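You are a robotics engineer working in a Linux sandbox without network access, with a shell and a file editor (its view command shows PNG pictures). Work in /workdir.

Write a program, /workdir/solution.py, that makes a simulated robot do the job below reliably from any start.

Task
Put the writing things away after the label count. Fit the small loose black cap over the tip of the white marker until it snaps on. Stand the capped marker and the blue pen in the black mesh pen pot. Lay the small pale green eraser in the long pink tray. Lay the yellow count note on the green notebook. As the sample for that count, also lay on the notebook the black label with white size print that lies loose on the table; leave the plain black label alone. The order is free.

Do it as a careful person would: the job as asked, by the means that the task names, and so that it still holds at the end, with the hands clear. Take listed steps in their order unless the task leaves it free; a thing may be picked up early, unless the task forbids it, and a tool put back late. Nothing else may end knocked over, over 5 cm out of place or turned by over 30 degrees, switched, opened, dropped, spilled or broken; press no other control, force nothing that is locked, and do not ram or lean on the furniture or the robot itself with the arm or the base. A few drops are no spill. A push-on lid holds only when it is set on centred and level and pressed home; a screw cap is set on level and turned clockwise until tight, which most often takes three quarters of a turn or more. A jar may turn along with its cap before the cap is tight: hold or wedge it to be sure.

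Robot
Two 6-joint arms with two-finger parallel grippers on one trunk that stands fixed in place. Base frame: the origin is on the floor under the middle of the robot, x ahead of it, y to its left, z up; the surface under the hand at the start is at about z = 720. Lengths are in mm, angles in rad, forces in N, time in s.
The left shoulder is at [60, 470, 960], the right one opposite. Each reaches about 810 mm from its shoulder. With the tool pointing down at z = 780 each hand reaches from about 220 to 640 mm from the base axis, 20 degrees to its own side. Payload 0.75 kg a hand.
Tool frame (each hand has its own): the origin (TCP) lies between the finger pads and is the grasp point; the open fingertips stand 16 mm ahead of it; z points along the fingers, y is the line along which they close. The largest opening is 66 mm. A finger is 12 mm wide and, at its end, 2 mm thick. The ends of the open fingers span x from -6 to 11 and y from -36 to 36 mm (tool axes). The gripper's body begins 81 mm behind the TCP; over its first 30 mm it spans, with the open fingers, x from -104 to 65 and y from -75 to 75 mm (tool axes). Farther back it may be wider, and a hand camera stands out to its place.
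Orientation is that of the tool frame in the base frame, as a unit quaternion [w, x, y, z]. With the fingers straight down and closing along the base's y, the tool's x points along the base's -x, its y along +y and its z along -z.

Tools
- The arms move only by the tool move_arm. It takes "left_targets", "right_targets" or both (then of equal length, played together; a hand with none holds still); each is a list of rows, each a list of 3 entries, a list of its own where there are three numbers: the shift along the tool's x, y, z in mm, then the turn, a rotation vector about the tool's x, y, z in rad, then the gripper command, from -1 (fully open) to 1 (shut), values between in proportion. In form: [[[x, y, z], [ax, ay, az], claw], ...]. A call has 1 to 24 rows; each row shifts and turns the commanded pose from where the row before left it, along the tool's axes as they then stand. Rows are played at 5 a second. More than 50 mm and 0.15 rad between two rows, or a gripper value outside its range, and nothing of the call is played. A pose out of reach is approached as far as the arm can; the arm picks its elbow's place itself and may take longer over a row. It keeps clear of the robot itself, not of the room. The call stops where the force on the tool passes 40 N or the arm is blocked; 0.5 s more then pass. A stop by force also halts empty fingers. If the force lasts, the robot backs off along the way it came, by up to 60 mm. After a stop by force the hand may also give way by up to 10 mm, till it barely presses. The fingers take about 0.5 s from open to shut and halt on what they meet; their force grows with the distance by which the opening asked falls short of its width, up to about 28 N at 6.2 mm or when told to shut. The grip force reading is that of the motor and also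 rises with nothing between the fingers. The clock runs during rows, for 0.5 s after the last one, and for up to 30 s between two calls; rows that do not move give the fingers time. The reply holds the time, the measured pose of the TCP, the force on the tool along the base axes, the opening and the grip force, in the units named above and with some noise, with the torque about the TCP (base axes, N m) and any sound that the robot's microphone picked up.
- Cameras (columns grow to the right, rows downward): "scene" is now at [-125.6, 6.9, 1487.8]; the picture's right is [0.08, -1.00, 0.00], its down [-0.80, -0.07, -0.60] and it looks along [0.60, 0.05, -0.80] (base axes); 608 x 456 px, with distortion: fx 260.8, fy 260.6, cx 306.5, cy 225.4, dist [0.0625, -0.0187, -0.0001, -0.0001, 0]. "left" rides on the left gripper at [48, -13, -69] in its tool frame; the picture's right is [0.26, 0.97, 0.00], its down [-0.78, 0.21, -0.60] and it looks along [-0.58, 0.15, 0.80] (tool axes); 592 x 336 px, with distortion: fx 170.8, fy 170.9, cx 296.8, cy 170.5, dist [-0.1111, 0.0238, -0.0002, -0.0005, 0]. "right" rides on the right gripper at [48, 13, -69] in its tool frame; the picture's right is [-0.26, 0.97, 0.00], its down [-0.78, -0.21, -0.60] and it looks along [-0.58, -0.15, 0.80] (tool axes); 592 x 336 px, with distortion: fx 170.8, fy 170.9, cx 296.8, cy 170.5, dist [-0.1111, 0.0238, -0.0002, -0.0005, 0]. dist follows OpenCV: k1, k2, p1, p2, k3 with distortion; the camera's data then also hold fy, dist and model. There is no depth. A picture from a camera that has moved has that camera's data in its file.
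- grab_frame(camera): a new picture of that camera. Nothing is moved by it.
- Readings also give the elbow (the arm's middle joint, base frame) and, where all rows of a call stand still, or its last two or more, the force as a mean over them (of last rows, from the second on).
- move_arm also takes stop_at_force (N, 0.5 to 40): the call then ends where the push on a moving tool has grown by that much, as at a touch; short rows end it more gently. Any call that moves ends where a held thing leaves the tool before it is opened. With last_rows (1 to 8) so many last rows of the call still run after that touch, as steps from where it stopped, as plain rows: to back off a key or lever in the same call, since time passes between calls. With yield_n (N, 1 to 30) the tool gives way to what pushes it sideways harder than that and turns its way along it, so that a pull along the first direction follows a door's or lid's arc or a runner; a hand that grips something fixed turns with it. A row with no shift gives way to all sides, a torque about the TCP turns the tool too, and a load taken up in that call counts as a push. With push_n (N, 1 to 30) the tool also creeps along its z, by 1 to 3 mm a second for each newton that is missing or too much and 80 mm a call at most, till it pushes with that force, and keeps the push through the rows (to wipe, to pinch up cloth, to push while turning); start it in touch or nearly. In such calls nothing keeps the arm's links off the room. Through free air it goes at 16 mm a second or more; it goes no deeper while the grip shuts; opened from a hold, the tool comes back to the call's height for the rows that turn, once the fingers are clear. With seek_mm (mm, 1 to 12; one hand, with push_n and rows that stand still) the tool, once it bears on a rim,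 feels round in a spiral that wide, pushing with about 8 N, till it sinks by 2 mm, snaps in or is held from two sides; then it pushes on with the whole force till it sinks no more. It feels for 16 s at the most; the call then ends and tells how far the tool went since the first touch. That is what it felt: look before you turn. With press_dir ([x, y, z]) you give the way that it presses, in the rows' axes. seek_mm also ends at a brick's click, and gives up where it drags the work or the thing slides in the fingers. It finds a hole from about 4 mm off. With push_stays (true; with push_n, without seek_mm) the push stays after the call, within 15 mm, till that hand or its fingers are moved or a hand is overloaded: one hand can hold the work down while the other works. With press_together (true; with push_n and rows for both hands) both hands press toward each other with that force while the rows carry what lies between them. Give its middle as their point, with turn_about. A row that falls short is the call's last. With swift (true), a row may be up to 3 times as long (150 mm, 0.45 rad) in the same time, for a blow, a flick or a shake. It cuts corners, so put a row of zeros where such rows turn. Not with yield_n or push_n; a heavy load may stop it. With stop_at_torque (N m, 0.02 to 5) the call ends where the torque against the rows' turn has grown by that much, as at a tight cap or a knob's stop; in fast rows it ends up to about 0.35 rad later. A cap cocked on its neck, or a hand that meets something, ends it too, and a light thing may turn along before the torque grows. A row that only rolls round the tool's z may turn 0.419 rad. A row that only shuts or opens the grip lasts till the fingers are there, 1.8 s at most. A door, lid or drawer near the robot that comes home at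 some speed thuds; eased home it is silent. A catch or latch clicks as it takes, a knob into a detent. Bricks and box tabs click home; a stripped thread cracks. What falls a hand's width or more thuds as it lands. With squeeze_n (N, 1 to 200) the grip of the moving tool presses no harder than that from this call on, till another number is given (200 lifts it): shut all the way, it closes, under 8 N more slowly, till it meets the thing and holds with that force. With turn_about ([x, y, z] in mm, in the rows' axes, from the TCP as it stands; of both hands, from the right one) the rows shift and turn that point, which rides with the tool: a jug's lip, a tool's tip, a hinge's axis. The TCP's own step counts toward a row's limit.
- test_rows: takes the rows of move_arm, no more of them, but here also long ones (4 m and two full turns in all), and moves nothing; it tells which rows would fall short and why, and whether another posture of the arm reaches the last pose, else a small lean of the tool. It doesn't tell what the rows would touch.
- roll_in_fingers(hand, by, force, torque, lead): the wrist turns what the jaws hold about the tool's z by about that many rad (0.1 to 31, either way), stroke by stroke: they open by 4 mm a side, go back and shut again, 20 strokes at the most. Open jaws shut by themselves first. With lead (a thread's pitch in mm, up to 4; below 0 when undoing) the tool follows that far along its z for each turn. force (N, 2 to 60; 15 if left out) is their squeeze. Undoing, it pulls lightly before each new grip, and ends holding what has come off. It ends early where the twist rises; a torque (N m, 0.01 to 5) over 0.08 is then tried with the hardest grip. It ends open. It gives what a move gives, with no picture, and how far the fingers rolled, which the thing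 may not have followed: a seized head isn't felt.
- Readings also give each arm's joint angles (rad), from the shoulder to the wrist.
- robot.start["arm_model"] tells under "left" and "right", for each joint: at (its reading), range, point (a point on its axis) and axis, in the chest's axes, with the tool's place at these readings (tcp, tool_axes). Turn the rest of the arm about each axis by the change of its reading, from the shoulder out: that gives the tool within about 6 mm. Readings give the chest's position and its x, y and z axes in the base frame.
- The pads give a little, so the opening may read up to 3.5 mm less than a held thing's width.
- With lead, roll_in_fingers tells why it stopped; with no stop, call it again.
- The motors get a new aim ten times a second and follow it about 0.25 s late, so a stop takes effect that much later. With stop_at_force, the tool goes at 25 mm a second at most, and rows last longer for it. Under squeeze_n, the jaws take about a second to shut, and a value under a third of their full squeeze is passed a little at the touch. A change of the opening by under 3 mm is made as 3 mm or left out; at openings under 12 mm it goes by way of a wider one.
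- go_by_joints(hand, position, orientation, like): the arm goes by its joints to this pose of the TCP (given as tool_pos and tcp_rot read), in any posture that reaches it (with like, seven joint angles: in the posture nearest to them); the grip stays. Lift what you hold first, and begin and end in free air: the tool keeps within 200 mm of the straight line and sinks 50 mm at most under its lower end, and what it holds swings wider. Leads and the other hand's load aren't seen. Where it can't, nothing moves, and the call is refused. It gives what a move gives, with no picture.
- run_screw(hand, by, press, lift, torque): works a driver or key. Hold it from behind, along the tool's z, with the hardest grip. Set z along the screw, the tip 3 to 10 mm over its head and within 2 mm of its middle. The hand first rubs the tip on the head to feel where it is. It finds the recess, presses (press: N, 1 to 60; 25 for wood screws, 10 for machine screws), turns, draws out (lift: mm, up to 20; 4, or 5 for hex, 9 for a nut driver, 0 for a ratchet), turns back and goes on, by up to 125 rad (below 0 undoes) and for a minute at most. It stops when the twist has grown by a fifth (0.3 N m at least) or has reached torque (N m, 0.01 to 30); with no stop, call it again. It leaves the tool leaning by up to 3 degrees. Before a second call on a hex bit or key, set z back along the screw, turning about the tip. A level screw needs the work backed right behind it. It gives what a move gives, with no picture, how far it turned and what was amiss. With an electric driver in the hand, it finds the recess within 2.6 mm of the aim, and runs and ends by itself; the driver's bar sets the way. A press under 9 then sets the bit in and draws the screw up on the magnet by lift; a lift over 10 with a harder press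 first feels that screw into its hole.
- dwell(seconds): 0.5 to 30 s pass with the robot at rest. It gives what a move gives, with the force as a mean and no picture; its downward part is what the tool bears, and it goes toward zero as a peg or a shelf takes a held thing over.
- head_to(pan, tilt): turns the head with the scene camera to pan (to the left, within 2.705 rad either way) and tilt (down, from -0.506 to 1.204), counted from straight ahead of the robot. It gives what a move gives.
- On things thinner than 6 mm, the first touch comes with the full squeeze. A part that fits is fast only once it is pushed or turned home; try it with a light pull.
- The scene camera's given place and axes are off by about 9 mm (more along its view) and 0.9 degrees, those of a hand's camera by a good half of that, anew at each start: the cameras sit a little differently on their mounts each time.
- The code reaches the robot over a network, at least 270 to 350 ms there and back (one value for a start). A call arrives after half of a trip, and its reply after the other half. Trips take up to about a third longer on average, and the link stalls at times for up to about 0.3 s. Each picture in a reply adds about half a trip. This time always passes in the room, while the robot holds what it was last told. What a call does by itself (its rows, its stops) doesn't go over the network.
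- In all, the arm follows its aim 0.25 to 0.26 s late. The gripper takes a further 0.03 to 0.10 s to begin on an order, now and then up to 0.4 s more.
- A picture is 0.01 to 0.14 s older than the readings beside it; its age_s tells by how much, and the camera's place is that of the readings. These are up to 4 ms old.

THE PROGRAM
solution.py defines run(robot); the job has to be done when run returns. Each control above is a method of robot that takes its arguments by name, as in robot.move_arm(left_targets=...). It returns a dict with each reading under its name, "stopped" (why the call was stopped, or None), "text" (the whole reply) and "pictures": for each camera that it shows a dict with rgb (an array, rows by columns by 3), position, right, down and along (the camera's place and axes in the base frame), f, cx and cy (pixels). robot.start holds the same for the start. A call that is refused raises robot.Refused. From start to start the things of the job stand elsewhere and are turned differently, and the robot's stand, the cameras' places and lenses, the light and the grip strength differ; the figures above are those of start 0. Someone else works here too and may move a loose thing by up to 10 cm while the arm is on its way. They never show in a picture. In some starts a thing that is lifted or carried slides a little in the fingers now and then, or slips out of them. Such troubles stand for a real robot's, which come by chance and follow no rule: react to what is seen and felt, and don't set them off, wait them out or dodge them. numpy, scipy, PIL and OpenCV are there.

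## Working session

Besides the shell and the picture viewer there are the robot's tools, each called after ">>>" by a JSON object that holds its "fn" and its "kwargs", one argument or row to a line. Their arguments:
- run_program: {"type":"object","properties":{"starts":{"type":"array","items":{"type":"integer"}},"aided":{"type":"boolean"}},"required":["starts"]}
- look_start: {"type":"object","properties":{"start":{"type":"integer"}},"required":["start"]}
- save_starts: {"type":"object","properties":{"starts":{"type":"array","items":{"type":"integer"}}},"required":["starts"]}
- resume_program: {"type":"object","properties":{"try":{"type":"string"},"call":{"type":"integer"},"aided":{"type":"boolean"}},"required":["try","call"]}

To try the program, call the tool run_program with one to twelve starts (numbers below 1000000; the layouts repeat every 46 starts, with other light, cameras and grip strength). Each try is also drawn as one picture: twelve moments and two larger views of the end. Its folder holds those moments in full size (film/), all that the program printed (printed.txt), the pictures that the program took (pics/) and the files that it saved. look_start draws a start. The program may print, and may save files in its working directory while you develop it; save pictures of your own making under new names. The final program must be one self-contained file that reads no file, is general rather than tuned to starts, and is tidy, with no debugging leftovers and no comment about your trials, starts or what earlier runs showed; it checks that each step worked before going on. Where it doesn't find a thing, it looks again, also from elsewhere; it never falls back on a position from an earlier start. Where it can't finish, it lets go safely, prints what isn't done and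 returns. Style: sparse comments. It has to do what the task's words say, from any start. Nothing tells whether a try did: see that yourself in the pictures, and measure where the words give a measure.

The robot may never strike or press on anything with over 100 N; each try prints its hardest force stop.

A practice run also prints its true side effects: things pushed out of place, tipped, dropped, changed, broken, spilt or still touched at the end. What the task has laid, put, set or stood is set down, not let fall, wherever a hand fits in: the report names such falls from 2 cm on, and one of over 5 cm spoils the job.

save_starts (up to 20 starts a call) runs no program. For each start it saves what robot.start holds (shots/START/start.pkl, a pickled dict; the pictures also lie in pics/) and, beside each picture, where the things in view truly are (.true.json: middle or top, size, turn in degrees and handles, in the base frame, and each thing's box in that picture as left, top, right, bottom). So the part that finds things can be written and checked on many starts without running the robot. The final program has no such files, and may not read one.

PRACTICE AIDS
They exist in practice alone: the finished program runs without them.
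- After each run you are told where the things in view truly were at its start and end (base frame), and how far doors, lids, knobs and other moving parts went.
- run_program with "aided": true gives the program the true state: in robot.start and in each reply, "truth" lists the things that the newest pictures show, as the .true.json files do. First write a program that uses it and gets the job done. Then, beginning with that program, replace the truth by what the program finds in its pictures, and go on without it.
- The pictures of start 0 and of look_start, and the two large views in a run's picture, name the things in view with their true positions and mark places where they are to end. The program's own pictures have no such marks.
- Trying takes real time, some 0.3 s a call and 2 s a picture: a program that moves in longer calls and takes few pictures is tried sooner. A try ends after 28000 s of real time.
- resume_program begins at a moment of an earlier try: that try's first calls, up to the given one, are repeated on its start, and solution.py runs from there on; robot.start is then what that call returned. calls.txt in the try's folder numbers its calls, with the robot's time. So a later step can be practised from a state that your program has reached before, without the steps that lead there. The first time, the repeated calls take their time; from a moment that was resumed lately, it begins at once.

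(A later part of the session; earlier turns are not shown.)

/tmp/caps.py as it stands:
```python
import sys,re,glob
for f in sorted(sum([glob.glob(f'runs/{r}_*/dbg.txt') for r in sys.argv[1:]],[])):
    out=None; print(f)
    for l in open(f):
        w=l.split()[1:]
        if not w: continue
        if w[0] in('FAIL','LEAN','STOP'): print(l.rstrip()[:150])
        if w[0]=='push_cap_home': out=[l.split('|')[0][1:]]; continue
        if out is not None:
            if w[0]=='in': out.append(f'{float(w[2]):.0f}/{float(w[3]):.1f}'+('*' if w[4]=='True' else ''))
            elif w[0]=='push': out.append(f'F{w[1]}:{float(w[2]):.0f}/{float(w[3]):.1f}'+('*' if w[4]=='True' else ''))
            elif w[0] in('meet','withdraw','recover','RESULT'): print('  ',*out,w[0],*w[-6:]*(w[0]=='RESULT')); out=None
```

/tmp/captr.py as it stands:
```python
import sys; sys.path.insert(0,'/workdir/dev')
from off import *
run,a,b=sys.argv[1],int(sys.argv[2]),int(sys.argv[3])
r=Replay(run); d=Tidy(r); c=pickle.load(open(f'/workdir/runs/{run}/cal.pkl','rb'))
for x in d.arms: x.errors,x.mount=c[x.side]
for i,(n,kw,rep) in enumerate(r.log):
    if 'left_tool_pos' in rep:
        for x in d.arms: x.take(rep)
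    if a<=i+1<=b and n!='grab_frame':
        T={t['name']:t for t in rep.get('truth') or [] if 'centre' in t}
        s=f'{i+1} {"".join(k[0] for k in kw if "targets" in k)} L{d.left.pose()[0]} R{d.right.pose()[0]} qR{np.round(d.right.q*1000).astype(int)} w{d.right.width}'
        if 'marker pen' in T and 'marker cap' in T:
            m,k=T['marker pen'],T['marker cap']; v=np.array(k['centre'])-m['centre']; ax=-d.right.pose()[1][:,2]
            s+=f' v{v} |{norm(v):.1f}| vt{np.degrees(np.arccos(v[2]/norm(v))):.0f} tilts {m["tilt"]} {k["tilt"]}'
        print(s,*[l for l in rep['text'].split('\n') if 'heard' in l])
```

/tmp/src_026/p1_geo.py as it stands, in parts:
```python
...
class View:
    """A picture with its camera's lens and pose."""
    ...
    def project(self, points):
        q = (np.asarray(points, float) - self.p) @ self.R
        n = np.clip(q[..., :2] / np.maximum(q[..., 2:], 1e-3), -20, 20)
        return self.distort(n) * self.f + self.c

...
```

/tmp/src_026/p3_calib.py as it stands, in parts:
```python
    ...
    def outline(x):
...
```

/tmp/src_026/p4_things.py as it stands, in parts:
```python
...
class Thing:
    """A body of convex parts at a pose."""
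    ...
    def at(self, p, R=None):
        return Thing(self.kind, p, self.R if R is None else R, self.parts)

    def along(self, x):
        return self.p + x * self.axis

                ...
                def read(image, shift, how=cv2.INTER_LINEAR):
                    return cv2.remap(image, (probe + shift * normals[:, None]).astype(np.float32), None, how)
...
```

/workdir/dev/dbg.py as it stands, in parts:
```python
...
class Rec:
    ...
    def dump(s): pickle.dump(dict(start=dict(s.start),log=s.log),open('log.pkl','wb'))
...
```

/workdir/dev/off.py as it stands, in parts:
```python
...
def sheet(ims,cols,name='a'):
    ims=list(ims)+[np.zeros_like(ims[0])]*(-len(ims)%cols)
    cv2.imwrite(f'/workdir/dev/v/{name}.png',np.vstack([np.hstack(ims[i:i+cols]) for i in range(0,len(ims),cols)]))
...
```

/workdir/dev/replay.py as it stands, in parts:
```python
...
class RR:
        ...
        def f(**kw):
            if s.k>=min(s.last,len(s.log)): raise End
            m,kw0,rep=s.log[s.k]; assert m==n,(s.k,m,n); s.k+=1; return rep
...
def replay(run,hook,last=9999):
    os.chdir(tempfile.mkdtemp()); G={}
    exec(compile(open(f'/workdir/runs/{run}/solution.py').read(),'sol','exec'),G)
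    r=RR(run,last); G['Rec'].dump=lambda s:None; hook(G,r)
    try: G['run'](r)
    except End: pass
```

```bash
cd /workdir; python3 /tmp/caps.py 027; cp dev/005_start9.cal runs/027_start9/cal.pkl; cp dev/005_start0.cal runs/027_start0/cal.pkl; grep -n "RESULT\|push_cap\|aim_cap" runs/027_start9/dbg.txt | cut -c1-220
```

```text
runs/027_start0/dbg.txt
[60|140] LEAN [ 0.4 -0.  -0.9]
[71|166] STOP right stopped in row 5 (right hand): the held thing left the tool; the commanded pose is now the measured one
[71|166] FAIL the right arm stopped: stopped in row 5 (right hand): the held thing left the tool; the commanded pose is now the measured one
runs/027_start9/dbg.txt
[37|89] LEAN [ 0.4  0.  -0.9]
   50 69/3.8 67/5.5 64/8.2 57/4.6 50/0.2 42/0.2 39/0.8 36/0.4 33/0.3 30/1.3 30/2.2 29/1.1 30/0.8 28/1.1 25/1.6 22/0.6 19/1.0 15/0.4 13/0.5 9/0.8 6/1.1 3/0.9 2/1.4 F4:2/1.4 F7:0/1.3* RESULT |55.9| vt 44 tilts 45 45
   95 68/0.3 68/1.6 64/3.9 56/3.2 48/0.9 40/1.6 37/1.5 34/1.4 33/1.6 32/2.3 32/2.3 32/1.5 32/1.3 33/0.5 32/0.2 28/1.4 26/1.4 22/1.0 20/1.0 17/1.0 15/1.0 12/1.0 10/0.9 6/0.4 4/0.2 2/0.6 F4:1/0.6 F7:1/0.7* RESULT |56.2| vt 38 tilts 36 38
   144 69/1.1 71/4.4 69/6.2 61/0.9 53/1.7 46/0.3 38/1.5 35/2.4 34/2.6 35/1.7 35/0.9 35/0.8 35/0.4 34/0.5 31/1.1 31/1.6 31/1.5 30/1.1 30/1.2 30/1.2 29/0.6 29/0.8 26/0.3 27/0.4 26/1.4 RESULT |100.2| vt 40 tilts 31 35
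[193|336] LEAN [ 0. -0. -1.]
   205 68/0.9 67/3.1 65/6.7 58/1.5 50/1.6 43/1.4 40/0.8 36/0.1 33/1.4 33/0.5 30/0.8 27/0.8 25/0.5 21/0.6 19/0.4 16/0.6 13/0.8 10/1.3 8/1.8 4/1.8 2/1.9 F4:-0/2.0 F7:-1/2.4* RESULT |56.4| vt 37 tilts 38 35
   248 68/3.9 69/3.0 67/6.6 59/2.1 51/0.7 44/1.1 41/0.6 37/1.4 37/0.4 34/0.8 33/1.3 33/0.6 31/0.3 28/0.8 24/0.5 22/0.5 19/0.4 15/1.1 13/0.5 9/1.0 6/1.0 4/1.2 2/1.6 F4:1/1.8* RESULT |56.6| vt 36 tilts 37 36
   292 66/3.2 65/3.8 57/0.8 50/1.4 41/1.9 38/0.4 35/1.3 35/1.5 35/1.5 33/1.1 33/2.4 33/1.9 32/0.4 30/1.2 29/2.0 29/0.6 27/0.6 25/0.6 25/0.1 18/0.9 15/1.0 12/1.1 9/1.4 6/1.3 3/1.9 F4:2/1.9 F7:1/1.9 F10:0/1.8 F13:-0/1.7* RESULT |56.6| vt 41 tilts 41 41
[348|578] LEAN [-0.4 -0.  -0.9]
   362 69/1.5 68/4.7 64/6.5 56/1.9 48/0.9 39/1.1 36/0.3 33/2.0 32/1.8 31/0.8 32/2.0 31/1.9 31/0.6 28/2.7 26/1.9 23/2.6 22/2.5 22/2.1 RESULT |119.6| vt 47 tilts 50 50
   395 67/3.6 67/10.9 63/10.6 56/3.2 48/1.2 40/0.8 38/1.1 35/1.0 35/0.2 32/0.5 29/0.6 26/0.5 23/0.7 21/1.0 21/1.8 21/1.9 RESULT |118.6| vt 43 tilts 44 44
   426 67/0.3 68/1.4 65/3.4 57/2.4 48/1.1 39/1.1 36/0.8 32/0.5 29/0.4 26/1.3 23/1.6 22/1.5 22/1.1 RESULT |118.7| vt 35 tilts 35 36
22:[50|119] push_cap_home
48:[75|150] RESULT 0.4 True [0.3 0.1 1.2] v [  0. -39.  40.] |55.9| vt 44 tilts 45 45
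66:[95|186] push_cap_home
95:[123|220] RESULT 0.4 True [ 0.5 -0.5  0.7] v [-14. -32.  44.] |56.2| vt 38 tilts 36 38
113:[144|262] push_cap_home
139:[170|294] RESULT 0.4 False [60.6 -0.3 -0.7] v [-25. -59.  77.] |100.2| vt 40 tilts 31 35
159:[205|363] push_cap_home
183:[228|391] RESULT 0 True [-1.7  2.5  0.7] v [ -1. -34.  45.] |56.4| vt 37 tilts 38 35
201:[248|426] push_cap_home
226:[272|456] RESULT 0 True [1.  0.8 1.5] v [ -1. -33.  46.] |56.6| vt 36 tilts 37 36
244:[292|490] push_cap_home
274:[321|526] RESULT 0 True [0.5 1.9 1.1] v [-14. -34.  43.] |56.6| vt 41 tilts 41 41
301:[362|607] push_cap_home
320:[381|631] RESULT -0.4 False [60.4 -0.5  0.2] v [ -3. -88.  81.] |119.6| vt 47 tilts 50 50
331:[395|657] push_cap_home
348:[412|678] RESULT -0.4 False [59.8 -0.8  0.6] v [-27. -76.  87.] |118.6| vt 43 tilts 44 44
359:[426|705] push_cap_home
373:[440|723] RESULT -0.4 False [59.7 -1.4  0.7] v [-29. -62.  97.] |118.7| vt 35 tilts 35 36
```

```bash
cd /workdir; python3 /tmp/captr.py 027_start9 160 171 | cut -c1-200; echo;  python3 /tmp/captr.py 027_start9 372 381| cut -c1-200; echo; python3 /tmp/captr.py 027_start9 402 412| cut -c1-200; echo; python3 /tmp/captr.py 027_start9 430 440| cut -c1-200; sed -n 285,302p runs/027_start9/dbg.txt | cut -c1-220; cat dev/off.py
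```

```text
160 lr L[331.6  98.1 840.8] R[320.5  69.6 881.6] qR[ 1156   578  1387  -148   635 -1534] w15.1 v[-17. -40.  54.] |69.3| vt39 tilts 32 34
161 lr L[331.   97.8 840.8] R[320.7  68.6 881.1] qR[ 1157   578  1385  -152   642 -1527] w15.1 v[-17. -41.  54.] |69.9| vt39 tilts 32 34
162 lr L[330.9  97.8 840.7] R[320.7  68.6 881.1] qR[ 1157   579  1385  -152   643 -1527] w15.1 v[-16. -41.  54.] |69.7| vt39 tilts 32 34
163 lr L[330.8  97.8 840.7] R[320.7  68.6 881. ] qR[ 1157   579  1384  -152   644 -1527] w15.1 v[-16. -41.  54.] |69.7| vt39 tilts 32 34
164 lr L[330.7  96.5 841.6] R[320.4  68.  880.7] qR[ 1156   579  1383  -150   649 -1531] w15.1 v[-16. -40.  53.] |68.3| vt39 tilts 32 34
165 lr L[330.6  96.4 841.6] R[320.6  68.1 880.5] qR[ 1156   580  1382  -150   648 -1531] w15.1 v[-16. -40.  53.] |68.3| vt39 tilts 32 34
166 lr L[330.8  96.6 841.4] R[321.1  69.2 878.2] qR[ 1156   588  1376  -150   649 -1531] w15.1 v[-16. -39.  50.] |65.4| vt40 tilts 32 34
167 lr L[331.7  97.9 840.4] R[321.9  70.4 877.3] qR[ 1156   593  1370  -150   648 -1531] w15.1 v[-16. -40.  50.] |66.0| vt41 tilts 32 34
168 lr L[333.6  99.1 839.8] R[324.1  72.6 877.1] qR[ 1154   601  1358  -150   648 -1531] w15.1 v[-16. -39.  51.] |66.2| vt40 tilts 31 34
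169 r L[330.2  95.6 840.3] R[317.6  61.5 872.4] qR[ 1156   570  1428  -157   617 -1524] w15.1 v[-19. -46.  45.] |67.1| vt48 tilts 31 34
170 r L[330.2  95.4 840.4] R[311.6  48.6 903.9] qR[ 1157   472  1492  -154   628 -1524] w15.1 v[-25. -59.  77.] |100.2| vt40 tilts 31 35
171 l L[241.9 469.4 970.7] R[310.9  47.7 904.4] qR[ 1158   468  1495  -154   629 -1524] w15.1 v[  51. -420.  -69.] |428.7| vt99 tilts 89 35

372 lr L[316.   47.6 822.6] R[313.2  -0.7 875.6] qR[1068  375 1766  -12  426 2135] w12.6 v[ -2. -67.  60.] |90.0| vt48 tilts 49 49
373 lr L[315.9  47.7 822.5] R[312.2   0.3 875.5] qR[1068  376 1765    2  426 2119] w12.6 v[ -3. -67.  60.] |90.0| vt48 tilts 49 49
374 lr L[315.7  47.7 822.4] R[312.9   1.5 876.6] qR[1068  376 1764    2  419 2119] w12.6 v[ -2. -65.  61.] |89.2| vt47 tilts 49 50
375 lr L[314.6  47.3 823.1] R[313.6   1.8 874. ] qR[1068  383 1763   -5  416 2126] w12.6 v[ -1. -65.  59.] |87.8| vt48 tilts 49 50
376 lr L[315.2  47.3 822.8] R[313.8   4.4 872.2] qR[1071  392 1753   -9  416 2131] w12.6 v[ -1. -62.  57.] |84.2| vt47 tilts 49 50
377 lr L[318.1  48.5 821.3] R[314.    9.6 871. ] qR[1075  406 1738   -7  412 2136] w12.6 v[ -3. -58.  57.] |81.4| vt46 tilts 50 50
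378 lr L[317.8  49.4 821.4] R[314.5  11.1 870.9] qR[1076  409 1735  -14  407 2143] w12.6 v[ -3. -58.  57.] |81.4| vt46 tilts 50 50
379 lr L[317.9  50.1 820. ] R[314.7  11.5 869.2] qR[1076  414 1732  -14  408 2142] w12.6 v[ -2. -58.  57.] |81.3| vt46 tilts 50 50
380 r L[316.2  49.4 819.8] R[315.7  -3.  865. ] qR[1058  396 1765    7  421 2107] w12.6 v[  0. -72.  53.] |89.4| vt54 tilts 50 49
381 r L[316.1  49.2 819.9] R[312.3 -19.3 893.1] qR[1047  295 1830   19  431 2084] w12.6 v[ -3. -88.  81.] |119.6| vt47 tilts 50 50

402 lr L[341.7  39.4 826.7] R[319.8  -2.8 884.9] qR[1251  410 1764 -956  619 2962] w12.2 v[-24. -60.  69.] |94.5| vt43 tilts 43 46
403 lr L[341.7  39.4 826.6] R[319.4  -2.1 885. ] qR[1252  410 1764 -958  616 2962] w12.2 v[-24. -59.  69.] |93.9| vt43 tilts 43 46
404 lr L[341.7  39.4 826.5] R[320.4  -0.1 883. ] qR[1251  420 1755 -958  616 2962] w12.2 v[-24. -57.  67.] |91.2| vt43 tilts 43 46
405 lr L[341.6  39.4 826.3] R[321.    1.6 880.5] qR[1252  430 1748 -962  616 2965] w12.2 v[-23. -55.  65.] |88.2| vt43 tilts 43 46
406 lr L[341.6  39.4 826.2] R[321.8   4.2 878.1] qR[1252  442 1737 -962  616 2967] w12.2 v[-22. -53.  63.] |85.2| vt42 tilts 43 46
407 lr L[341.6  39.4 826.1] R[322.4   5.4 875.9] qR[1251  449 1733 -965  614 2972] w12.2 v[-22. -52.  60.] |82.4| vt43 tilts 43 46
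408 lr L[343.4  39.6 826.5] R[323.1   7.7 874.8] qR[1251  457 1724 -969  613 2974] w12.2 v[-22. -49.  59.] |79.8| vt42 tilts 43 46
409 lr L[345.1  41.  825.9] R[324.2   9.6 874.3] qR[1251  464 1718 -976  613 2979] w12.2 v[-23. -49.  60.] |80.8| vt42 tilts 43 47
410 lr L[345.4  42.7 823.9] R[324.6  11.2 872.3] qR[1251  472 1711 -977  611 2981] w12.2 v[-22. -49.  59.] |79.8| vt42 tilts 44 47
411 r L[342.9  41.5 822.4] R[323.4  -6.  867. ] qR[1186  419 1764 -747  524 2698] w12.2 v[-22. -65.  55.] |87.9| vt51 tilts 44 43
412 r L[342.7  41.4 822.4] R[316.8 -16.8 899.4] qR[1187  316 1817 -712  529 2656] w12.2 v[-27. -76.  87.] |118.6| vt43 tilts 44 44

430 lr L[373.1  38.7 861.9] R[350.8  -3.4 935. ] qR[1174  330 1728 -894  571 2229] w12.2 v[-24. -55.  88.] |106.5| vt34 tilts 35 37
431 lr L[373.4  38.2 862.3] R[352.5   0.1 928.4] qR[1175  353 1716 -908  569 2248] w12.2 v[-23. -52.  81.] |99.0| vt35 tilts 35 37
432 lr L[373.4  38.3 862.2] R[353.5   2.8 926.1] qR[1175  365 1705 -906  569 2248] w12.2 v[-22. -49.  78.] |94.7| vt35 tilts 35 37
433 lr L[373.6  37.9 862.8] R[353.7   4.4 922.8] qR[1176  375 1700 -909  567 2253] w12.2 v[-21. -47.  74.] |90.1| vt35 tilts 35 37
434 lr L[373.6  37.9 862.7] R[354.3   6.7 920.7] qR[1176  384 1695 -916  562 2260] w12.2 v[-21. -44.  72.] |87.0| vt34 tilts 35 37
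435 lr L[373.6  38.  862.5] R[354.    8.5 918.3] qR[1176  390 1694 -920  553 2264] w12.2 v[-21. -43.  71.] |85.6| vt34 tilts 35 37
436 lr L[373.6  38.  862.5] R[354.2   9.5 915.5] qR[1176  398 1693 -929  550 2274] w12.2 v[-21. -42.  68.] |82.6| vt35 tilts 35 37
437 lr L[374.1  38.8 861.3] R[355.   11.2 913.5] qR[1176  406 1686 -930  548 2276] w12.2 v[-20. -41.  67.] |81.1| vt34 tilts 35 37
438 lr L[374.4  41.3 859.4] R[356.   13.9 911.8] qR[1177  418 1673 -929  552 2276] w12.2 v[-20. -41.  66.] |80.2| vt35 tilts 35 37
439 r L[373.9  41.5 858.6] R[352.5   3.9 911.5] qR[1164  391 1695 -840  552 2175] w12.2 v[-24. -51.  66.] |86.8| vt40 tilts 35 35
440 r L[373.8  41.4 858.6] R[347.1  -6.6 941.8] qR[1165  303 1729 -801  570 2136] w12.2 v[-29. -62.  97.] |118.7| vt35 tilts 35 36
[338|0] pick right cap
[341|0]  refind 2.72 cap [302.  -53.4 736.5] yaw 0 up 90 m 0.87 true [304.0, -52.0, 736.0]
[345|574]  lowered right p [302.6 -53.1 737. ] lean 24 w 32.4 g 0.0 F [-6.4 -7.3  2.7] miss [ 0.6  0.3 -1. ]
[348|578]  holding right True 12.6
[348|578] picked right p [302.8 -50.9 769.3] lean 24 w 12.6 g 32.8 F [11.4 12.9 -8.2]
[348|578] LEAN [-0.4 -0.  -0.9]
[348|578] meet
[353|0]  sight left 0.88 in hand [-18.6  -0.1  -8.4] [0.997, -0.004, 0.081] marker [320.4  69.9 812.6] yaw -91 up 42 m 0.00 true [326.0, 69.0, 811.0]
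[358|0] holding left True 11.9
[358|0] sight left 0.76 in hand [-18.4  -0.1  -7.4] [0.994, -0.001, 0.108] marker [321.   68.7 811.9] yaw -91 up 40 m 0.00 true [326.0, 69.0, 811.0]
[358|0] holding right True 12.6
[358|0] sight right 0.98 in hand [-2.1 -0.3  4.5] [-0.373, 0.017, -0.928] cap [336.5 -32.7 869.7] yaw -91 up 44 m 0.00 true [341.0, -33.0, 872.0]
[361|0] holding left True 11.9
[361|0] sight left 0.74 in hand [-18.3  -0.1  -7.6] [0.994, -0.001, 0.108] marker [321.1  68.9 811.9] yaw -91 up 40 m 0.00 true [326.0, 69.0, 811.0]
[361|0] holding right True 12.6
[361|0] sight right 0.98 in hand [-2.7 -0.4  5.5] [-0.397, 0.023, -0.917] cap [330.8 -21.4 867.4] yaw -90 up 40 m 0.00 true [335.0, -22.0, 871.0]
[362|607] push_cap_home
[362|607]  in 0 69.06 1.47 False
import sys,pickle,time,importlib; sys.path.insert(0,'/workdir/dev')
import glob,os
src=''.join(open(f).read() for f in sorted(glob.glob('/workdir/src/p*.py')))
exec(compile(src,'src','exec'))
np.set_printoptions(precision=1,suppress=True,linewidth=200)
class Replay:
    def __init__(s,run):
        D=pickle.load(open(f'/workdir/runs/{run}/log.pkl','rb')); s.start=D['start']; s.log=D['log']; s.truth={}
        for rep in [s.start]+[l[2] for l in s.log]:
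            for t in rep.get('truth') or []: s.truth.setdefault(t['name']+('_top' if 'top' in t else ''),t)
    def grab_frame(s,camera): return s.cur
    def views(s,arms):
        out=[]
        for n,kw,rep in s.log:
            if n=='grab_frame':
                s.cur=rep; c=kw['camera']
                out.append(View(rep['pictures'][c]) if c=='scene' else arms[c].look())
            elif 'left_tool_pos' in rep:
                for a in arms.values(): a.take(rep)
        return out
def lm_err(v,T):
    out=[]
    for n,z in(('lone size label',720.7),('tape tag',721),('stray blank label',720.7)):
        if n not in T: continue
        p=np.mean(T[n]['own_corners'],0) if 'own_corners' in T[n] else np.array(T[n]['centre'])
        if (v.p[2]-720)/norm(p-v.p)<0.55: continue
        G=grid(p[0]-25,p[0]+25,p[1]-25,p[1]+25,.5,z)
        if not v.sees(G).all(): continue
        o=v.sample(G).astype(float); d=np.linalg.norm(o-np.median(o.reshape(-1,3),0),axis=-1); b=(d>0.5*np.percentile(d,97)).astype(np.uint8)
        n_,lab,st,ce=cv2.connectedComponentsWithStats(b); i=1+np.argmax(st[1:,4])
        mo=cv2.moments(cv2.convexHull(np.argwhere(lab==i).astype(np.int32)))
        if 200<mo['m00']/4<600: out.append((n[:4],np.array([mo['m10'],mo['m01']])/mo['m00']*.5-25))
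    return out
def calibrated(run,cal=None):
    r=Replay(run); A={s:Arm(r,s) for s in('left','right')}
    c=pickle.load(open(f'/workdir/dev/{cal or run}.cal','rb'))
    for s,a in A.items(): a.errors,a.mount=c[s]
    V=r.views(A)
    if not cal: V[0].p,V[0].R=c['scene']
    return r,A,V
RUNS=[f'005_start{s}' for s in(0,1,4,9,11,16)]
def gauge(V,T): return np.r_[np.median([e for v in V[1:] for n,e in lm_err(v,T)],0),0]
def overlay(v,things,size=380,pad=14):
    uv=np.vstack([v.project(np.vstack(t.pieces())) for t in things]); c=(uv.min(0)+uv.max(0))/2; h=(uv.max(0)-uv.min(0)).max()/2+pad; s=size/2/h
    M=np.array([[s,0,size/2-s*c[0]],[0,s,size/2-s*c[1]]]); im=cv2.warpAffine(v.rgb[...,::-1],M,(size,size),flags=cv2.INTER_CUBIC)
    for t in things:
        for col,l,here,n in t.outline(v):
            for p in here: cv2.circle(im,tuple(np.int32((M@np.r_[p,1])*8)),8,(0,255,0) if t.kind!='notebook' else (0,0,255),-1,shift=3)
    cv2.putText(im,' '.join(f'{t.kind} {t.match:.2f}' for t in things),(2,12),0,.45,(0,255,255))
    return im
def sheet(ims,cols,name='a'):
    ims=list(ims)+[np.zeros_like(ims[0])]*(-len(ims)%cols)
    cv2.imwrite(f'/workdir/dev/v/{name}.png',np.vstack([np.hstack(ims[i:i+cols]) for i in range(0,len(ims),cols)]))
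def RV(run):
    """desk and views by call number (1-based, as in dbg.txt) of a full run"""
    r=Replay(run); d=Tidy(r); c=pickle.load(open(f'/workdir/runs/{run}/cal.pkl','rb')); V={}
    for a in d.arms: a.errors,a.mount=c[a.side]
    d.head=c['scene']; A={a.side:a for a in d.arms}; T={}
    for i,(n,kw,rep) in enumerate(r.log):
        for t in rep.get('truth') or []: T={**T,t['name']+('_top' if 'top' in t else ''):t}
        if n=='grab_frame':
            r.cur=rep; V[i+1]=v=d.look(A.get(kw['camera'])); v.T=T; v.cam=kw['camera']; v.poses={a.side:a.pose() for a in d.arms}
        elif 'left_tool_pos' in rep:
            for a in d.arms: a.take(rep)
    if c["scene"]: d.measure([v for i,v in V.items() if i<=38])
    return d,V
def full(v,things=(),s=1.0,tag=''):
    im=v.rgb[...,::-1].copy(); im[v.clear==0]=im[v.clear==0]//2+np.uint8([0,0,50])
    im=cv2.resize(im,None,fx=s,fy=s,interpolation=cv2.INTER_CUBIC)
    for t in things:
        for col,l,here,n in t.outline(v):
            for p in here: cv2.circle(im,tuple(np.int32(np.clip((p+.5)*s-.5,-9999,9999)*8)),8,(0,255,0),-1,shift=3)
    cv2.putText(im,tag+' '+' '.join(f'{t.kind} {t.match:.2f}' for t in things),(2,12),0,.45,(0,255,255))
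    out=np.zeros((int(336*s),int(592*s),3),np.uint8); h,w=min(im.shape[0],out.shape[0]),min(im.shape[1],out.shape[1]); out[:h,:w]=im[:h,:w]
    return out
def thing(k,p,yaw=0,up=False):
    m=resting(k,upright=up or k=='pot'); return m.at(at_height(p,p[2] if len(p)>2 else m.p[2]),rot(np.radians(yaw)*Z)@m.R)
def crop(v,things=(),box=(230,10,390,200),s=2,tag=''):
    c=v.clear; v.clear=np.ones_like(c); im=full(v,things,s,''); v.clear=c
    im=im[box[1]*s:box[3]*s,box[0]*s:box[2]*s].copy(); cv2.putText(im,tag,(2,12),0,.45,(0,255,255)); return im
```

```bash
cd /workdir; grep -n "sight\|RESULT\|LEAN" runs/027_start9/dbg.txt | cut -c1-200; grep -n "sight\|RESULT\|LEAN" runs/027_start0/dbg.txt | cut -c1-200; cat dev/trace.py; cat dev/replay.py
```

```text
11:[37|89] LEAN [ 0.4  0.  -0.9]
13:[42|0]  sight left 0.9 in hand [-18.   -0.1  -6.5] [0.999, -0.006, -0.042] marker [320.1  67.  811.3] yaw -89 up 48 m 0.00 true [325.0, 66.0, 809.0]
15:[46|0] sight left 0.77 in hand [-18.1   0.3  -3. ] [1.0, -0.0, 0.016] marker [320.6  63.4 809.3] yaw -90 up 44 m 0.00 true [326.0, 64.0, 810.0]
17:[46|0] sight right 0.44 in hand [-6.1  0.3  1.4] [0.616, 0.011, -0.787] cap [354.6   3.9 874.6] yaw -111 up 46 m 0.00 true [355.0, 3.0, 878.0]
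19:[49|0] sight left 0.76 in hand [-18.1   0.4  -3. ] [1.0, -0.0, 0.014] marker [320.8  63.1 809.3] yaw -90 up 44 m 0.00 true [327.0, 64.0, 810.0]
21:[49|0] sight right 0.65 in hand [-0.2 -0.8  0.7] [0.419, 0.012, -0.908] cap [334.3  -1.3 869. ] yaw -71 up 43 m 0.00 true [340.0, 1.0, 871.0]
48:[75|150] RESULT 0.4 True [0.3 0.1 1.2] v [  0. -39.  40.] |55.9| vt 44 tilts 45 45
57:[86|0]  sight left 0.86 in hand [-17.9  -0.   -6.6] [1.0, -0.01, -0.013] marker [375.6  58.1 850. ] yaw -113 up 56 m 0.00 true [381.0, 56.0, 849.0]
59:[91|0] sight left 0.79 in hand [-17.9   0.2  -4.2] [0.999, -0.004, 0.042] marker [377.   55.3 849.2] yaw -112 up 53 m 0.00 true [382.0, 56.0, 849.0]
61:[91|0] sight right 0.67 in hand [-0.5 -1.1  0.3] [0.438, 0.007, -0.899] cap [329.9  14.2 922.9] yaw -111 up 57 m 0.00 true [335.0, 14.0, 923.0]
63:[94|0] sight left 0.8 in hand [-17.9   0.3  -4.3] [0.999, -0.003, 0.042] marker [377.2  55.3 849.1] yaw -112 up 53 m 0.00 true [383.0, 56.0, 849.0]
65:[94|0] sight right 0.69 in hand [-0.8 -1.2  0.4] [0.448, 0.001, -0.894] cap [338.4  13.3 917.8] yaw -111 up 53 m 0.00 true [344.0, 13.0, 918.0]
95:[123|220] RESULT 0.4 True [ 0.5 -0.5  0.7] v [-14. -32.  44.] |56.2| vt 38 tilts 36 38
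104:[135|0]  sight left 0.84 in hand [-17.9  -0.1  -7.2] [1.0, -0.006, 0.008] marker [336.9 107.1 835.6] yaw -114 up 56 m 0.00 true [341.0, 105.0, 834.0]
106:[140|0] sight left 0.81 in hand [-17.9   0.3  -3.9] [0.998, 0.0, 0.062] marker [334.4 105.8 832. ] yaw -114 up 53 m 0.00 true [340.0, 106.0, 832.0]
108:[140|0] sight right 0.59 in hand [  0.1  -2.1 -16.1] [0.136, 0.09, -0.987] cap [279.6  66.9 922.2] yaw -141 up 47 m 0.00 true [294.0, 72.0, 910.0]
110:[143|0] sight left 0.79 in hand [-17.9   0.3  -4.1] [0.998, -0.0, 0.058] marker [334.4 106.3 831.6] yaw -113 up 53 m 0.00 true [340.0, 107.0, 831.0]
112:[143|0] sight right 0.53 in hand [ -0.1  -2.2 -16.4] [0.096, 0.112, -0.989] cap [293.1  59.4 903.8] yaw -118 up 52 m 0.00 true [303.0, 66.0, 889.0]
139:[170|294] RESULT 0.4 False [60.6 -0.3 -0.7] v [-25. -59.  77.] |100.2| vt 40 tilts 31 35
148:[193|336] LEAN [ 0. -0. -1.]
150:[197|0]  sight left 0.89 in hand [-18.2   0.1  -4.6] [0.996, -0.004, -0.087] marker [322.   66.9 810. ] yaw -91 up 53 m 0.00 true [327.0, 66.0, 809.0]
152:[201|0] sight left 0.8 in hand [-18.3   0.2  -2.9] [0.998, -0.001, -0.064] marker [323.1  64.4 809.2] yaw -91 up 52 m 0.00 true [329.0, 65.0, 809.0]
154:[201|0] sight right 0.9 in hand [-1.2  0.1  1.1] [0.097, -0.012, -0.995] cap [352.7   2.5 889.5] yaw -96 up 53 m 0.00 true [356.0, 2.0, 892.0]
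156:[204|0] sight left 0.79 in hand [-18.3   0.2  -2.8] [0.998, -0.001, -0.065] marker [323.1  64.  809.2] yaw -91 up 52 m 0.00 true [329.0, 65.0, 809.0]
158:[204|0] sight right 0.89 in hand [-1.4  0.1  1.4] [0.098, -0.021, -0.995] cap [341.1   3.2 879.1] yaw -91 up 53 m 0.00 true [345.0, 3.0, 882.0]
183:[228|391] RESULT 0 True [-1.7  2.5  0.7] v [ -1. -34.  45.] |56.4| vt 37 tilts 38 35
192:[239|0]  sight left 0.83 in hand [-18.    0.1  -5.3] [0.996, -0.01, -0.087] marker [323.3 111.5 840.5] yaw -89 up 55 m 0.00 true [328.0, 110.0, 839.0]
194:[244|0] sight left 0.77 in hand [-18.3   0.2  -2.9] [0.999, -0.005, -0.048] marker [325.  109.2 841.7] yaw -91 up 53 m 0.00 true [330.0, 109.0, 842.0]
196:[244|0] sight right 0.91 in hand [-2.2  0.1  2.1] [0.123, -0.03, -0.992] cap [356.   48.3 922. ] yaw -92 up 55 m 0.00 true [359.0, 47.0, 925.0]
198:[247|0] sight left 0.76 in hand [-18.3   0.3  -2.8] [0.999, -0.006, -0.045] marker [325.3 108.9 842.1] yaw -91 up 53 m 0.00 true [331.0, 109.0, 842.0]
200:[247|0] sight right 0.83 in hand [-0.3  0.5 -1.1] [0.167, -0.036, -0.985] cap [340.2  49.4 914.8] yaw -95 up 54 m 0.00 true [345.0, 50.0, 915.0]
226:[272|456] RESULT 0 True [1.  0.8 1.5] v [ -1. -33.  46.] |56.6| vt 36 tilts 37 36
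235:[284|0]  sight left 0.88 in hand [-18.1  -0.1  -7. ] [1.0, -0.005, -0.003] marker [305.   18.4 880.2] yaw -112 up 52 m 0.00 true [310.0, 17.0, 878.0]
237:[288|0] sight left 0.8 in hand [-18.3   0.3  -3.5] [0.999, -0.004, 0.039] marker [305.5  13.7 881.6] yaw -112 up 50 m 0.00 true [311.0, 15.0, 882.0]
239:[288|0] sight right 0.94 in hand [-0.8  0.5 -0.5] [0.171, -0.029, -0.985] cap [306.8 -58.7 954.9] yaw -113 up 53 m 0.00 true [311.0, -58.0, 956.0]
241:[291|0] sight left 0.78 in hand [-18.2   0.3  -3.7] [0.999, -0.003, 0.041] marker [305.5  13.4 882.5] yaw -112 up 50 m 0.00 true [311.0, 15.0, 883.0]
243:[291|0] sight right 0.95 in hand [-0.5  0.6 -1.1] [0.179, -0.027, -0.983] cap [299.6 -52.5 954.4] yaw -113 up 50 m 0.00 true [304.0, -51.0, 954.0]
274:[321|526] RESULT 0 True [0.5 1.9 1.1] v [-14. -34.  43.] |56.6| vt 41 tilts 41 41
290:[348|578] LEAN [-0.4 -0.  -0.9]
292:[353|0]  sight left 0.88 in hand [-18.6  -0.1  -8.4] [0.997, -0.004, 0.081] marker [320.4  69.9 812.6] yaw -91 up 42 m 0.00 true [326.0, 69.0, 811.0]
294:[358|0] sight left 0.76 in hand [-18.4  -0.1  -7.4] [0.994, -0.001, 0.108] marker [321.   68.7 811.9] yaw -91 up 40 m 0.00 true [326.0, 69.0, 811.0]
296:[358|0] sight right 0.98 in hand [-2.1 -0.3  4.5] [-0.373, 0.017, -0.928] cap [336.5 -32.7 869.7] yaw -91 up 44 m 0.00 true [341.0, -33.0, 872.0]
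298:[361|0] sight left 0.74 in hand [-18.3  -0.1  -7.6] [0.994, -0.001, 0.108] marker [321.1  68.9 811.9] yaw -91 up 40 m 0.00 true [326.0, 69.0, 811.0]
300:[361|0] sight right 0.98 in hand [-2.7 -0.4  5.5] [-0.397, 0.023, -0.917] cap [330.8 -21.4 867.4] yaw -90 up 40 m 0.00 true [335.0, -22.0, 871.0]
320:[381|631] RESULT -0.4 False [60.4 -0.5  0.2] v [ -3. -88.  81.] |119.6| vt 47 tilts 50 50
322:[386|0]  sight left 0.9 in hand [-18.6  -0.2  -8.5] [0.997, -0.004, 0.082] marker [338.4  64.2 811.1] yaw -113 up 47 m 0.00 true [344.0, 62.0, 809.0]
324:[391|0] sight left 0.82 in hand [-18.3   0.   -6.5] [0.992, 0.0, 0.126] marker [339.7  61.6 810.2] yaw -113 up 44 m 0.00 true [345.0, 61.0, 810.0]
326:[391|0] sight right 0.98 in hand [-3.2 -0.5  5.9] [-0.397, 0.024, -0.918] cap [327.1 -30.4 885.7] yaw -113 up 47 m 0.00 true [330.0, -30.0, 889.0]
328:[394|0] sight left 0.78 in hand [-18.2   0.   -6.5] [0.992, -0.0, 0.127] marker [339.9  61.5 810.3] yaw -113 up 44 m 0.00 true [345.0, 61.0, 810.0]
330:[394|0] sight right 0.97 in hand [-3.3 -0.5  6. ] [-0.41, 0.022, -0.912] cap [324.3 -18.  877.4] yaw -112 up 44 m 0.00 true [327.0, -18.0, 881.0]
348:[412|678] RESULT -0.4 False [59.8 -0.8  0.6] v [-27. -76.  87.] |118.6| vt 43 tilts 44 44
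350:[417|0]  sight left 0.86 in hand [-18.5  -0.2  -8.9] [0.997, -0.008, 0.071] marker [377.  57. 848.] yaw -112 up 57 m 0.00 true [381.0, 54.0, 846.0]
352:[422|0] sight left 0.81 in hand [-18.2   0.1  -6.2] [0.992, -0.002, 0.127] marker [376.9  54.5 846.7] yaw -113 up 54 m 0.00 true [382.0, 54.0, 846.0]
354:[422|0] sight right 0.87 in hand [-3.6 -0.5  6.7] [-0.397, 0.021, -0.917] cap [381.3  -9.9 948.8] yaw -113 up 57 m 0.00 true [383.0, -10.0, 952.0]
356:[425|0] sight left 0.81 in hand [-18.2   0.1  -6.2] [0.991, -0.002, 0.13] marker [377.1  54.6 846.6] yaw -113 up 54 m 0.00 true [382.0, 54.0, 846.0]
358:[425|0] sight right 0.89 in hand [-3.6 -0.5  6. ] [-0.412, 0.012, -0.911] cap [368.6 -10.5 931.8] yaw -111 up 54 m 0.00 true [371.0, -11.0, 935.0]
373:[440|723] RESULT -0.4 False [59.7 -1.4  0.7] v [-29. -62.  97.] |118.7| vt 35 tilts 35 36
20:[60|140] LEAN [ 0.4 -0.  -0.9]
22:[63|0]  sight left 0.89 in hand [-15.9   0.4   2. ] [0.944, -0.023, -0.328] marker [372.   62.6 808.7] yaw -88 up 54 m 0.00 true [370.0, 65.0, 807.0]
24:[67|0] sight left 0.83 in hand [-17.3   0.7   4.2] [0.961, -0.008, -0.276] marker [372.4  61.3 806.6] yaw -90 up 51 m 0.00 true [371.0, 64.0, 808.0]
26:[67|0] sight right 0.83 in hand [4.4 0.1 3.8] [0.39, 0.027, -0.92] cap [391.8  -3.9 876.2] yaw -85 up 55 m 0.00 true [390.0, -1.0, 879.0]
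28:[70|0] sight left 0.83 in hand [-17.3   0.9   4.1] [0.962, -0.011, -0.275] marker [372.4  61.1 806.5] yaw -89 up 51 m 0.00 true [371.0, 63.0, 808.0]
30:[70|0] sight right 0.84 in hand [4.3 0.  3.8] [0.401, 0.049, -0.915] cap [386.2  -3.5 867.7] yaw -89 up 53 m 0.00 true [385.0, -1.0, 871.0]
LOG=open('dbg.txt','w'); ROB=[None]; DEPTH=[0]
def log(*w):
    r=ROB[0]; print(f'[{len(r.log)}|{r.log[-1][2].get("time",0) if r.log else 0:.0f}]'+' '*DEPTH[0],*[np.round(x,2) if isinstance(x,(float,tuple,np.ndarray)) else x for x in w],file=LOG,flush=True)
def desc(t):
    if t is None: return 'None'
    s=f'{t.kind} {t.p} yaw {np.degrees(bearing(t.axis)):.0f} up {np.degrees(np.arcsin(np.clip(t.axis[2],-1,1))):.0f} m {t.match:.2f}'
    n=NAMES.get(t.kind.split()[-1]); T=ROB[0].truth
    return s+(f' true {T[n]["centre"]}' if n in T else '')
def wrap(cls,name,pre=None,post=None):
    f=getattr(cls,name)
    def g(s,*a,**k):
        if pre: pre(s,*a,**k)
        DEPTH[0]+=1
        try: r=f(s,*a,**k)
        except Exception as e:
            if pre: log('!!',name,type(e).__name__,e)
            raise
        finally: DEPTH[0]-=1
        if post: post(s,r,*a,**k)
        return r
    setattr(cls,name,g)
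def lean(a): return f'{a.side} p {a.pose()[0]} lean {np.degrees(np.arccos(min(1,-a.pose()[1][2,2]))):.0f} w {a.width} g {a.grip} F {a.force}'
wrap(Tidy,'take_stock',lambda s,*a,**k:log('take_stock'),lambda s,r,*a,**k:[log('  ',desc(t),'DONE'*(n in s.done)) for n,t in s.things.items()])
wrap(Tidy,'refind',None,lambda s,r,kind,*a,**k:log('refind',r,desc(s.things[kind])))
wrap(Tidy,'pick',lambda s,a,k,*x:log('pick',a.side,k),lambda s,r,a,*x:log('picked',lean(a)))
wrap(Tidy,'lower',None,lambda s,r,a,p,*x:log('lowered',lean(a),'miss',a.pose()[0]-p))
wrap(Tidy,'set_down',lambda s,a,*x,**k:log('set_down',a.side,a.load.kind),lambda s,r,a,*x,**k:log('set',lean(a)))
wrap(Tidy,'sight_load',None,lambda s,r,a,*x,**k:log('sight',a.side,r,'in hand',a.load.p,np.round(a.load.axis,3).tolist(),desc(a.held())))
wrap(Tidy,'holding',None,lambda s,r,a:log('holding',a.side,r,a.width))
wrap(Tidy,'confirm',lambda s,k,a:log('confirm',k),lambda s,r,k,a:log('confirmed',desc(s.things[k])))
for n in('slide','meet','hand_over','push_cap_home','recover','withdraw'):
    wrap(Tidy,n,lambda s,*a,n=n,**k:log(n))
wrap(Arm,'send',None,lambda s,r,*a,**k:[log('STOP',s.side,r)] if r else [log('heard',l) for l in s.reply['text'].split('\n') if 'heard' in l])
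"""re-run a run's own solution.py against its recorded replies"""
import pickle,os,tempfile
class End(BaseException): pass
class RR:
    class Refused(Exception): pass
    def __init__(s,run,last=9999):
        D=pickle.load(open(f'/workdir/runs/{run}/log.pkl','rb')); s.start=D['start']; s.log=D['log']; s.k=0; s.last=last
    def __getattr__(s,n):
        def f(**kw):
            if s.k>=min(s.last,len(s.log)): raise End
            m,kw0,rep=s.log[s.k]; assert m==n,(s.k,m,n); s.k+=1; return rep
        return f
def replay(run,hook,last=9999):
    os.chdir(tempfile.mkdtemp()); G={}
    exec(compile(open(f'/workdir/runs/{run}/solution.py').read(),'sol','exec'),G)
    r=RR(run,last); G['Rec'].dump=lambda s:None; hook(G,r)
    try: G['run'](r)
    except End: pass
```

```bash
cd /workdir; cat > /tmp/aim.py <<'E'
import sys; sys.path.insert(0,'/workdir/dev')
from off import *
import replay as rp
run=sys.argv[1]; out=[]
def hook(G,r):
    T=G['Tidy']; f=T.aim_cap; lb=T.look_between; cur=[]
    def lb2(s):
        v=lb(s); cur.append(dict(views=v,k=r.k,q=[a.q.copy() for a in s.arms],before=[a.load for a in s.arms],truth=dict(G['ROB'][0].truth),w=[a.width for a in s.arms])); return v
    def g(s):
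        cur.clear()
        try: f(s)
        finally: out.append(dict(looks=list(cur),after=[a.load for a in s.arms]))
    T.look_between=lb2; T.aim_cap=g
rp.replay(run,hook)
def V(v):
    w=View.__new__(View); w.__dict__.update({k:x for k,x in v.__dict__.items() if k not in('arm','hands')}); w.hands={a.side:p for a,p in v.hands.items()}; w.side=v.arm.side
    return {k:x for k,x in w.__dict__.items() if k not in('light','colours')}
def Tt(t): return (t.kind,t.p,t.R)
D=[dict(after=[Tt(t) for t in o['after']],looks=[dict(l,views=[V(v) for v in l['views']],before=[Tt(t) for t in l['before']]) for l in o['looks']]) for o in out]
pickle.dump(D,open(f'/tmp/aim_{run}.pkl','wb')); print(len(D))
E
python3 /tmp/aim.py 027_start9; python3 /tmp/aim.py 027_start0
cat > /tmp/aimlib.py <<'E'
import sys; sys.path.insert(0,'/workdir/dev')
from off import *
def load(run):
    D=pickle.load(open(f'/tmp/aim_{run}.pkl','rb'))
    for o in D:
        o['after']=[Thing(*t) for t in o['after']]
        for l in o['looks']:
            l['before']=[Thing(*t) for t in l['before']]; vs=[]
            for d in l['views']:
                v=View.__new__(View); v.__dict__.update(d); vs.append(v)
            l['views']=vs
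    return D
def world(v,loads): return [t.at(v.hands[s][0]+v.hands[s][1]@t.p,v.hands[s][1]@t.R) for s,t in zip(('left','right'),loads)]
def zoom(v,things,size=400,h=50):
    c=v.project((things[0].along(60)+things[1].p)/2); s=size/2/h
    M=np.array([[s,0,size/2-s*c[0]],[0,s,size/2-s*c[1]]]); im=v.rgb[...,::-1].copy(); im[v.clear==0]=np.uint8(im[v.clear==0]*0.8+[0,0,30])
    im=cv2.warpAffine(im,M,(size,size),flags=cv2.INTER_CUBIC)
    for t in things:
        for col,l,here,n in t.outline(v):
            for p in here: cv2.circle(im,tuple(np.int32((M@np.r_[p,1])*8)),8,(0,255,0),-1,shift=3)
    return im
E
cat > /tmp/a1.py <<'E'
exec(open('/tmp/aimlib.py').read())
D=load('027_start9'); ims=[]
for k in (6,3,2):
    for l in D[k]['looks']:
        for v in l['views']: ims.append(zoom(v,world(v,D[k]['after'])))
sheet(ims,4)
E
python3 /tmp/a1.py
```

```text
9
1
```

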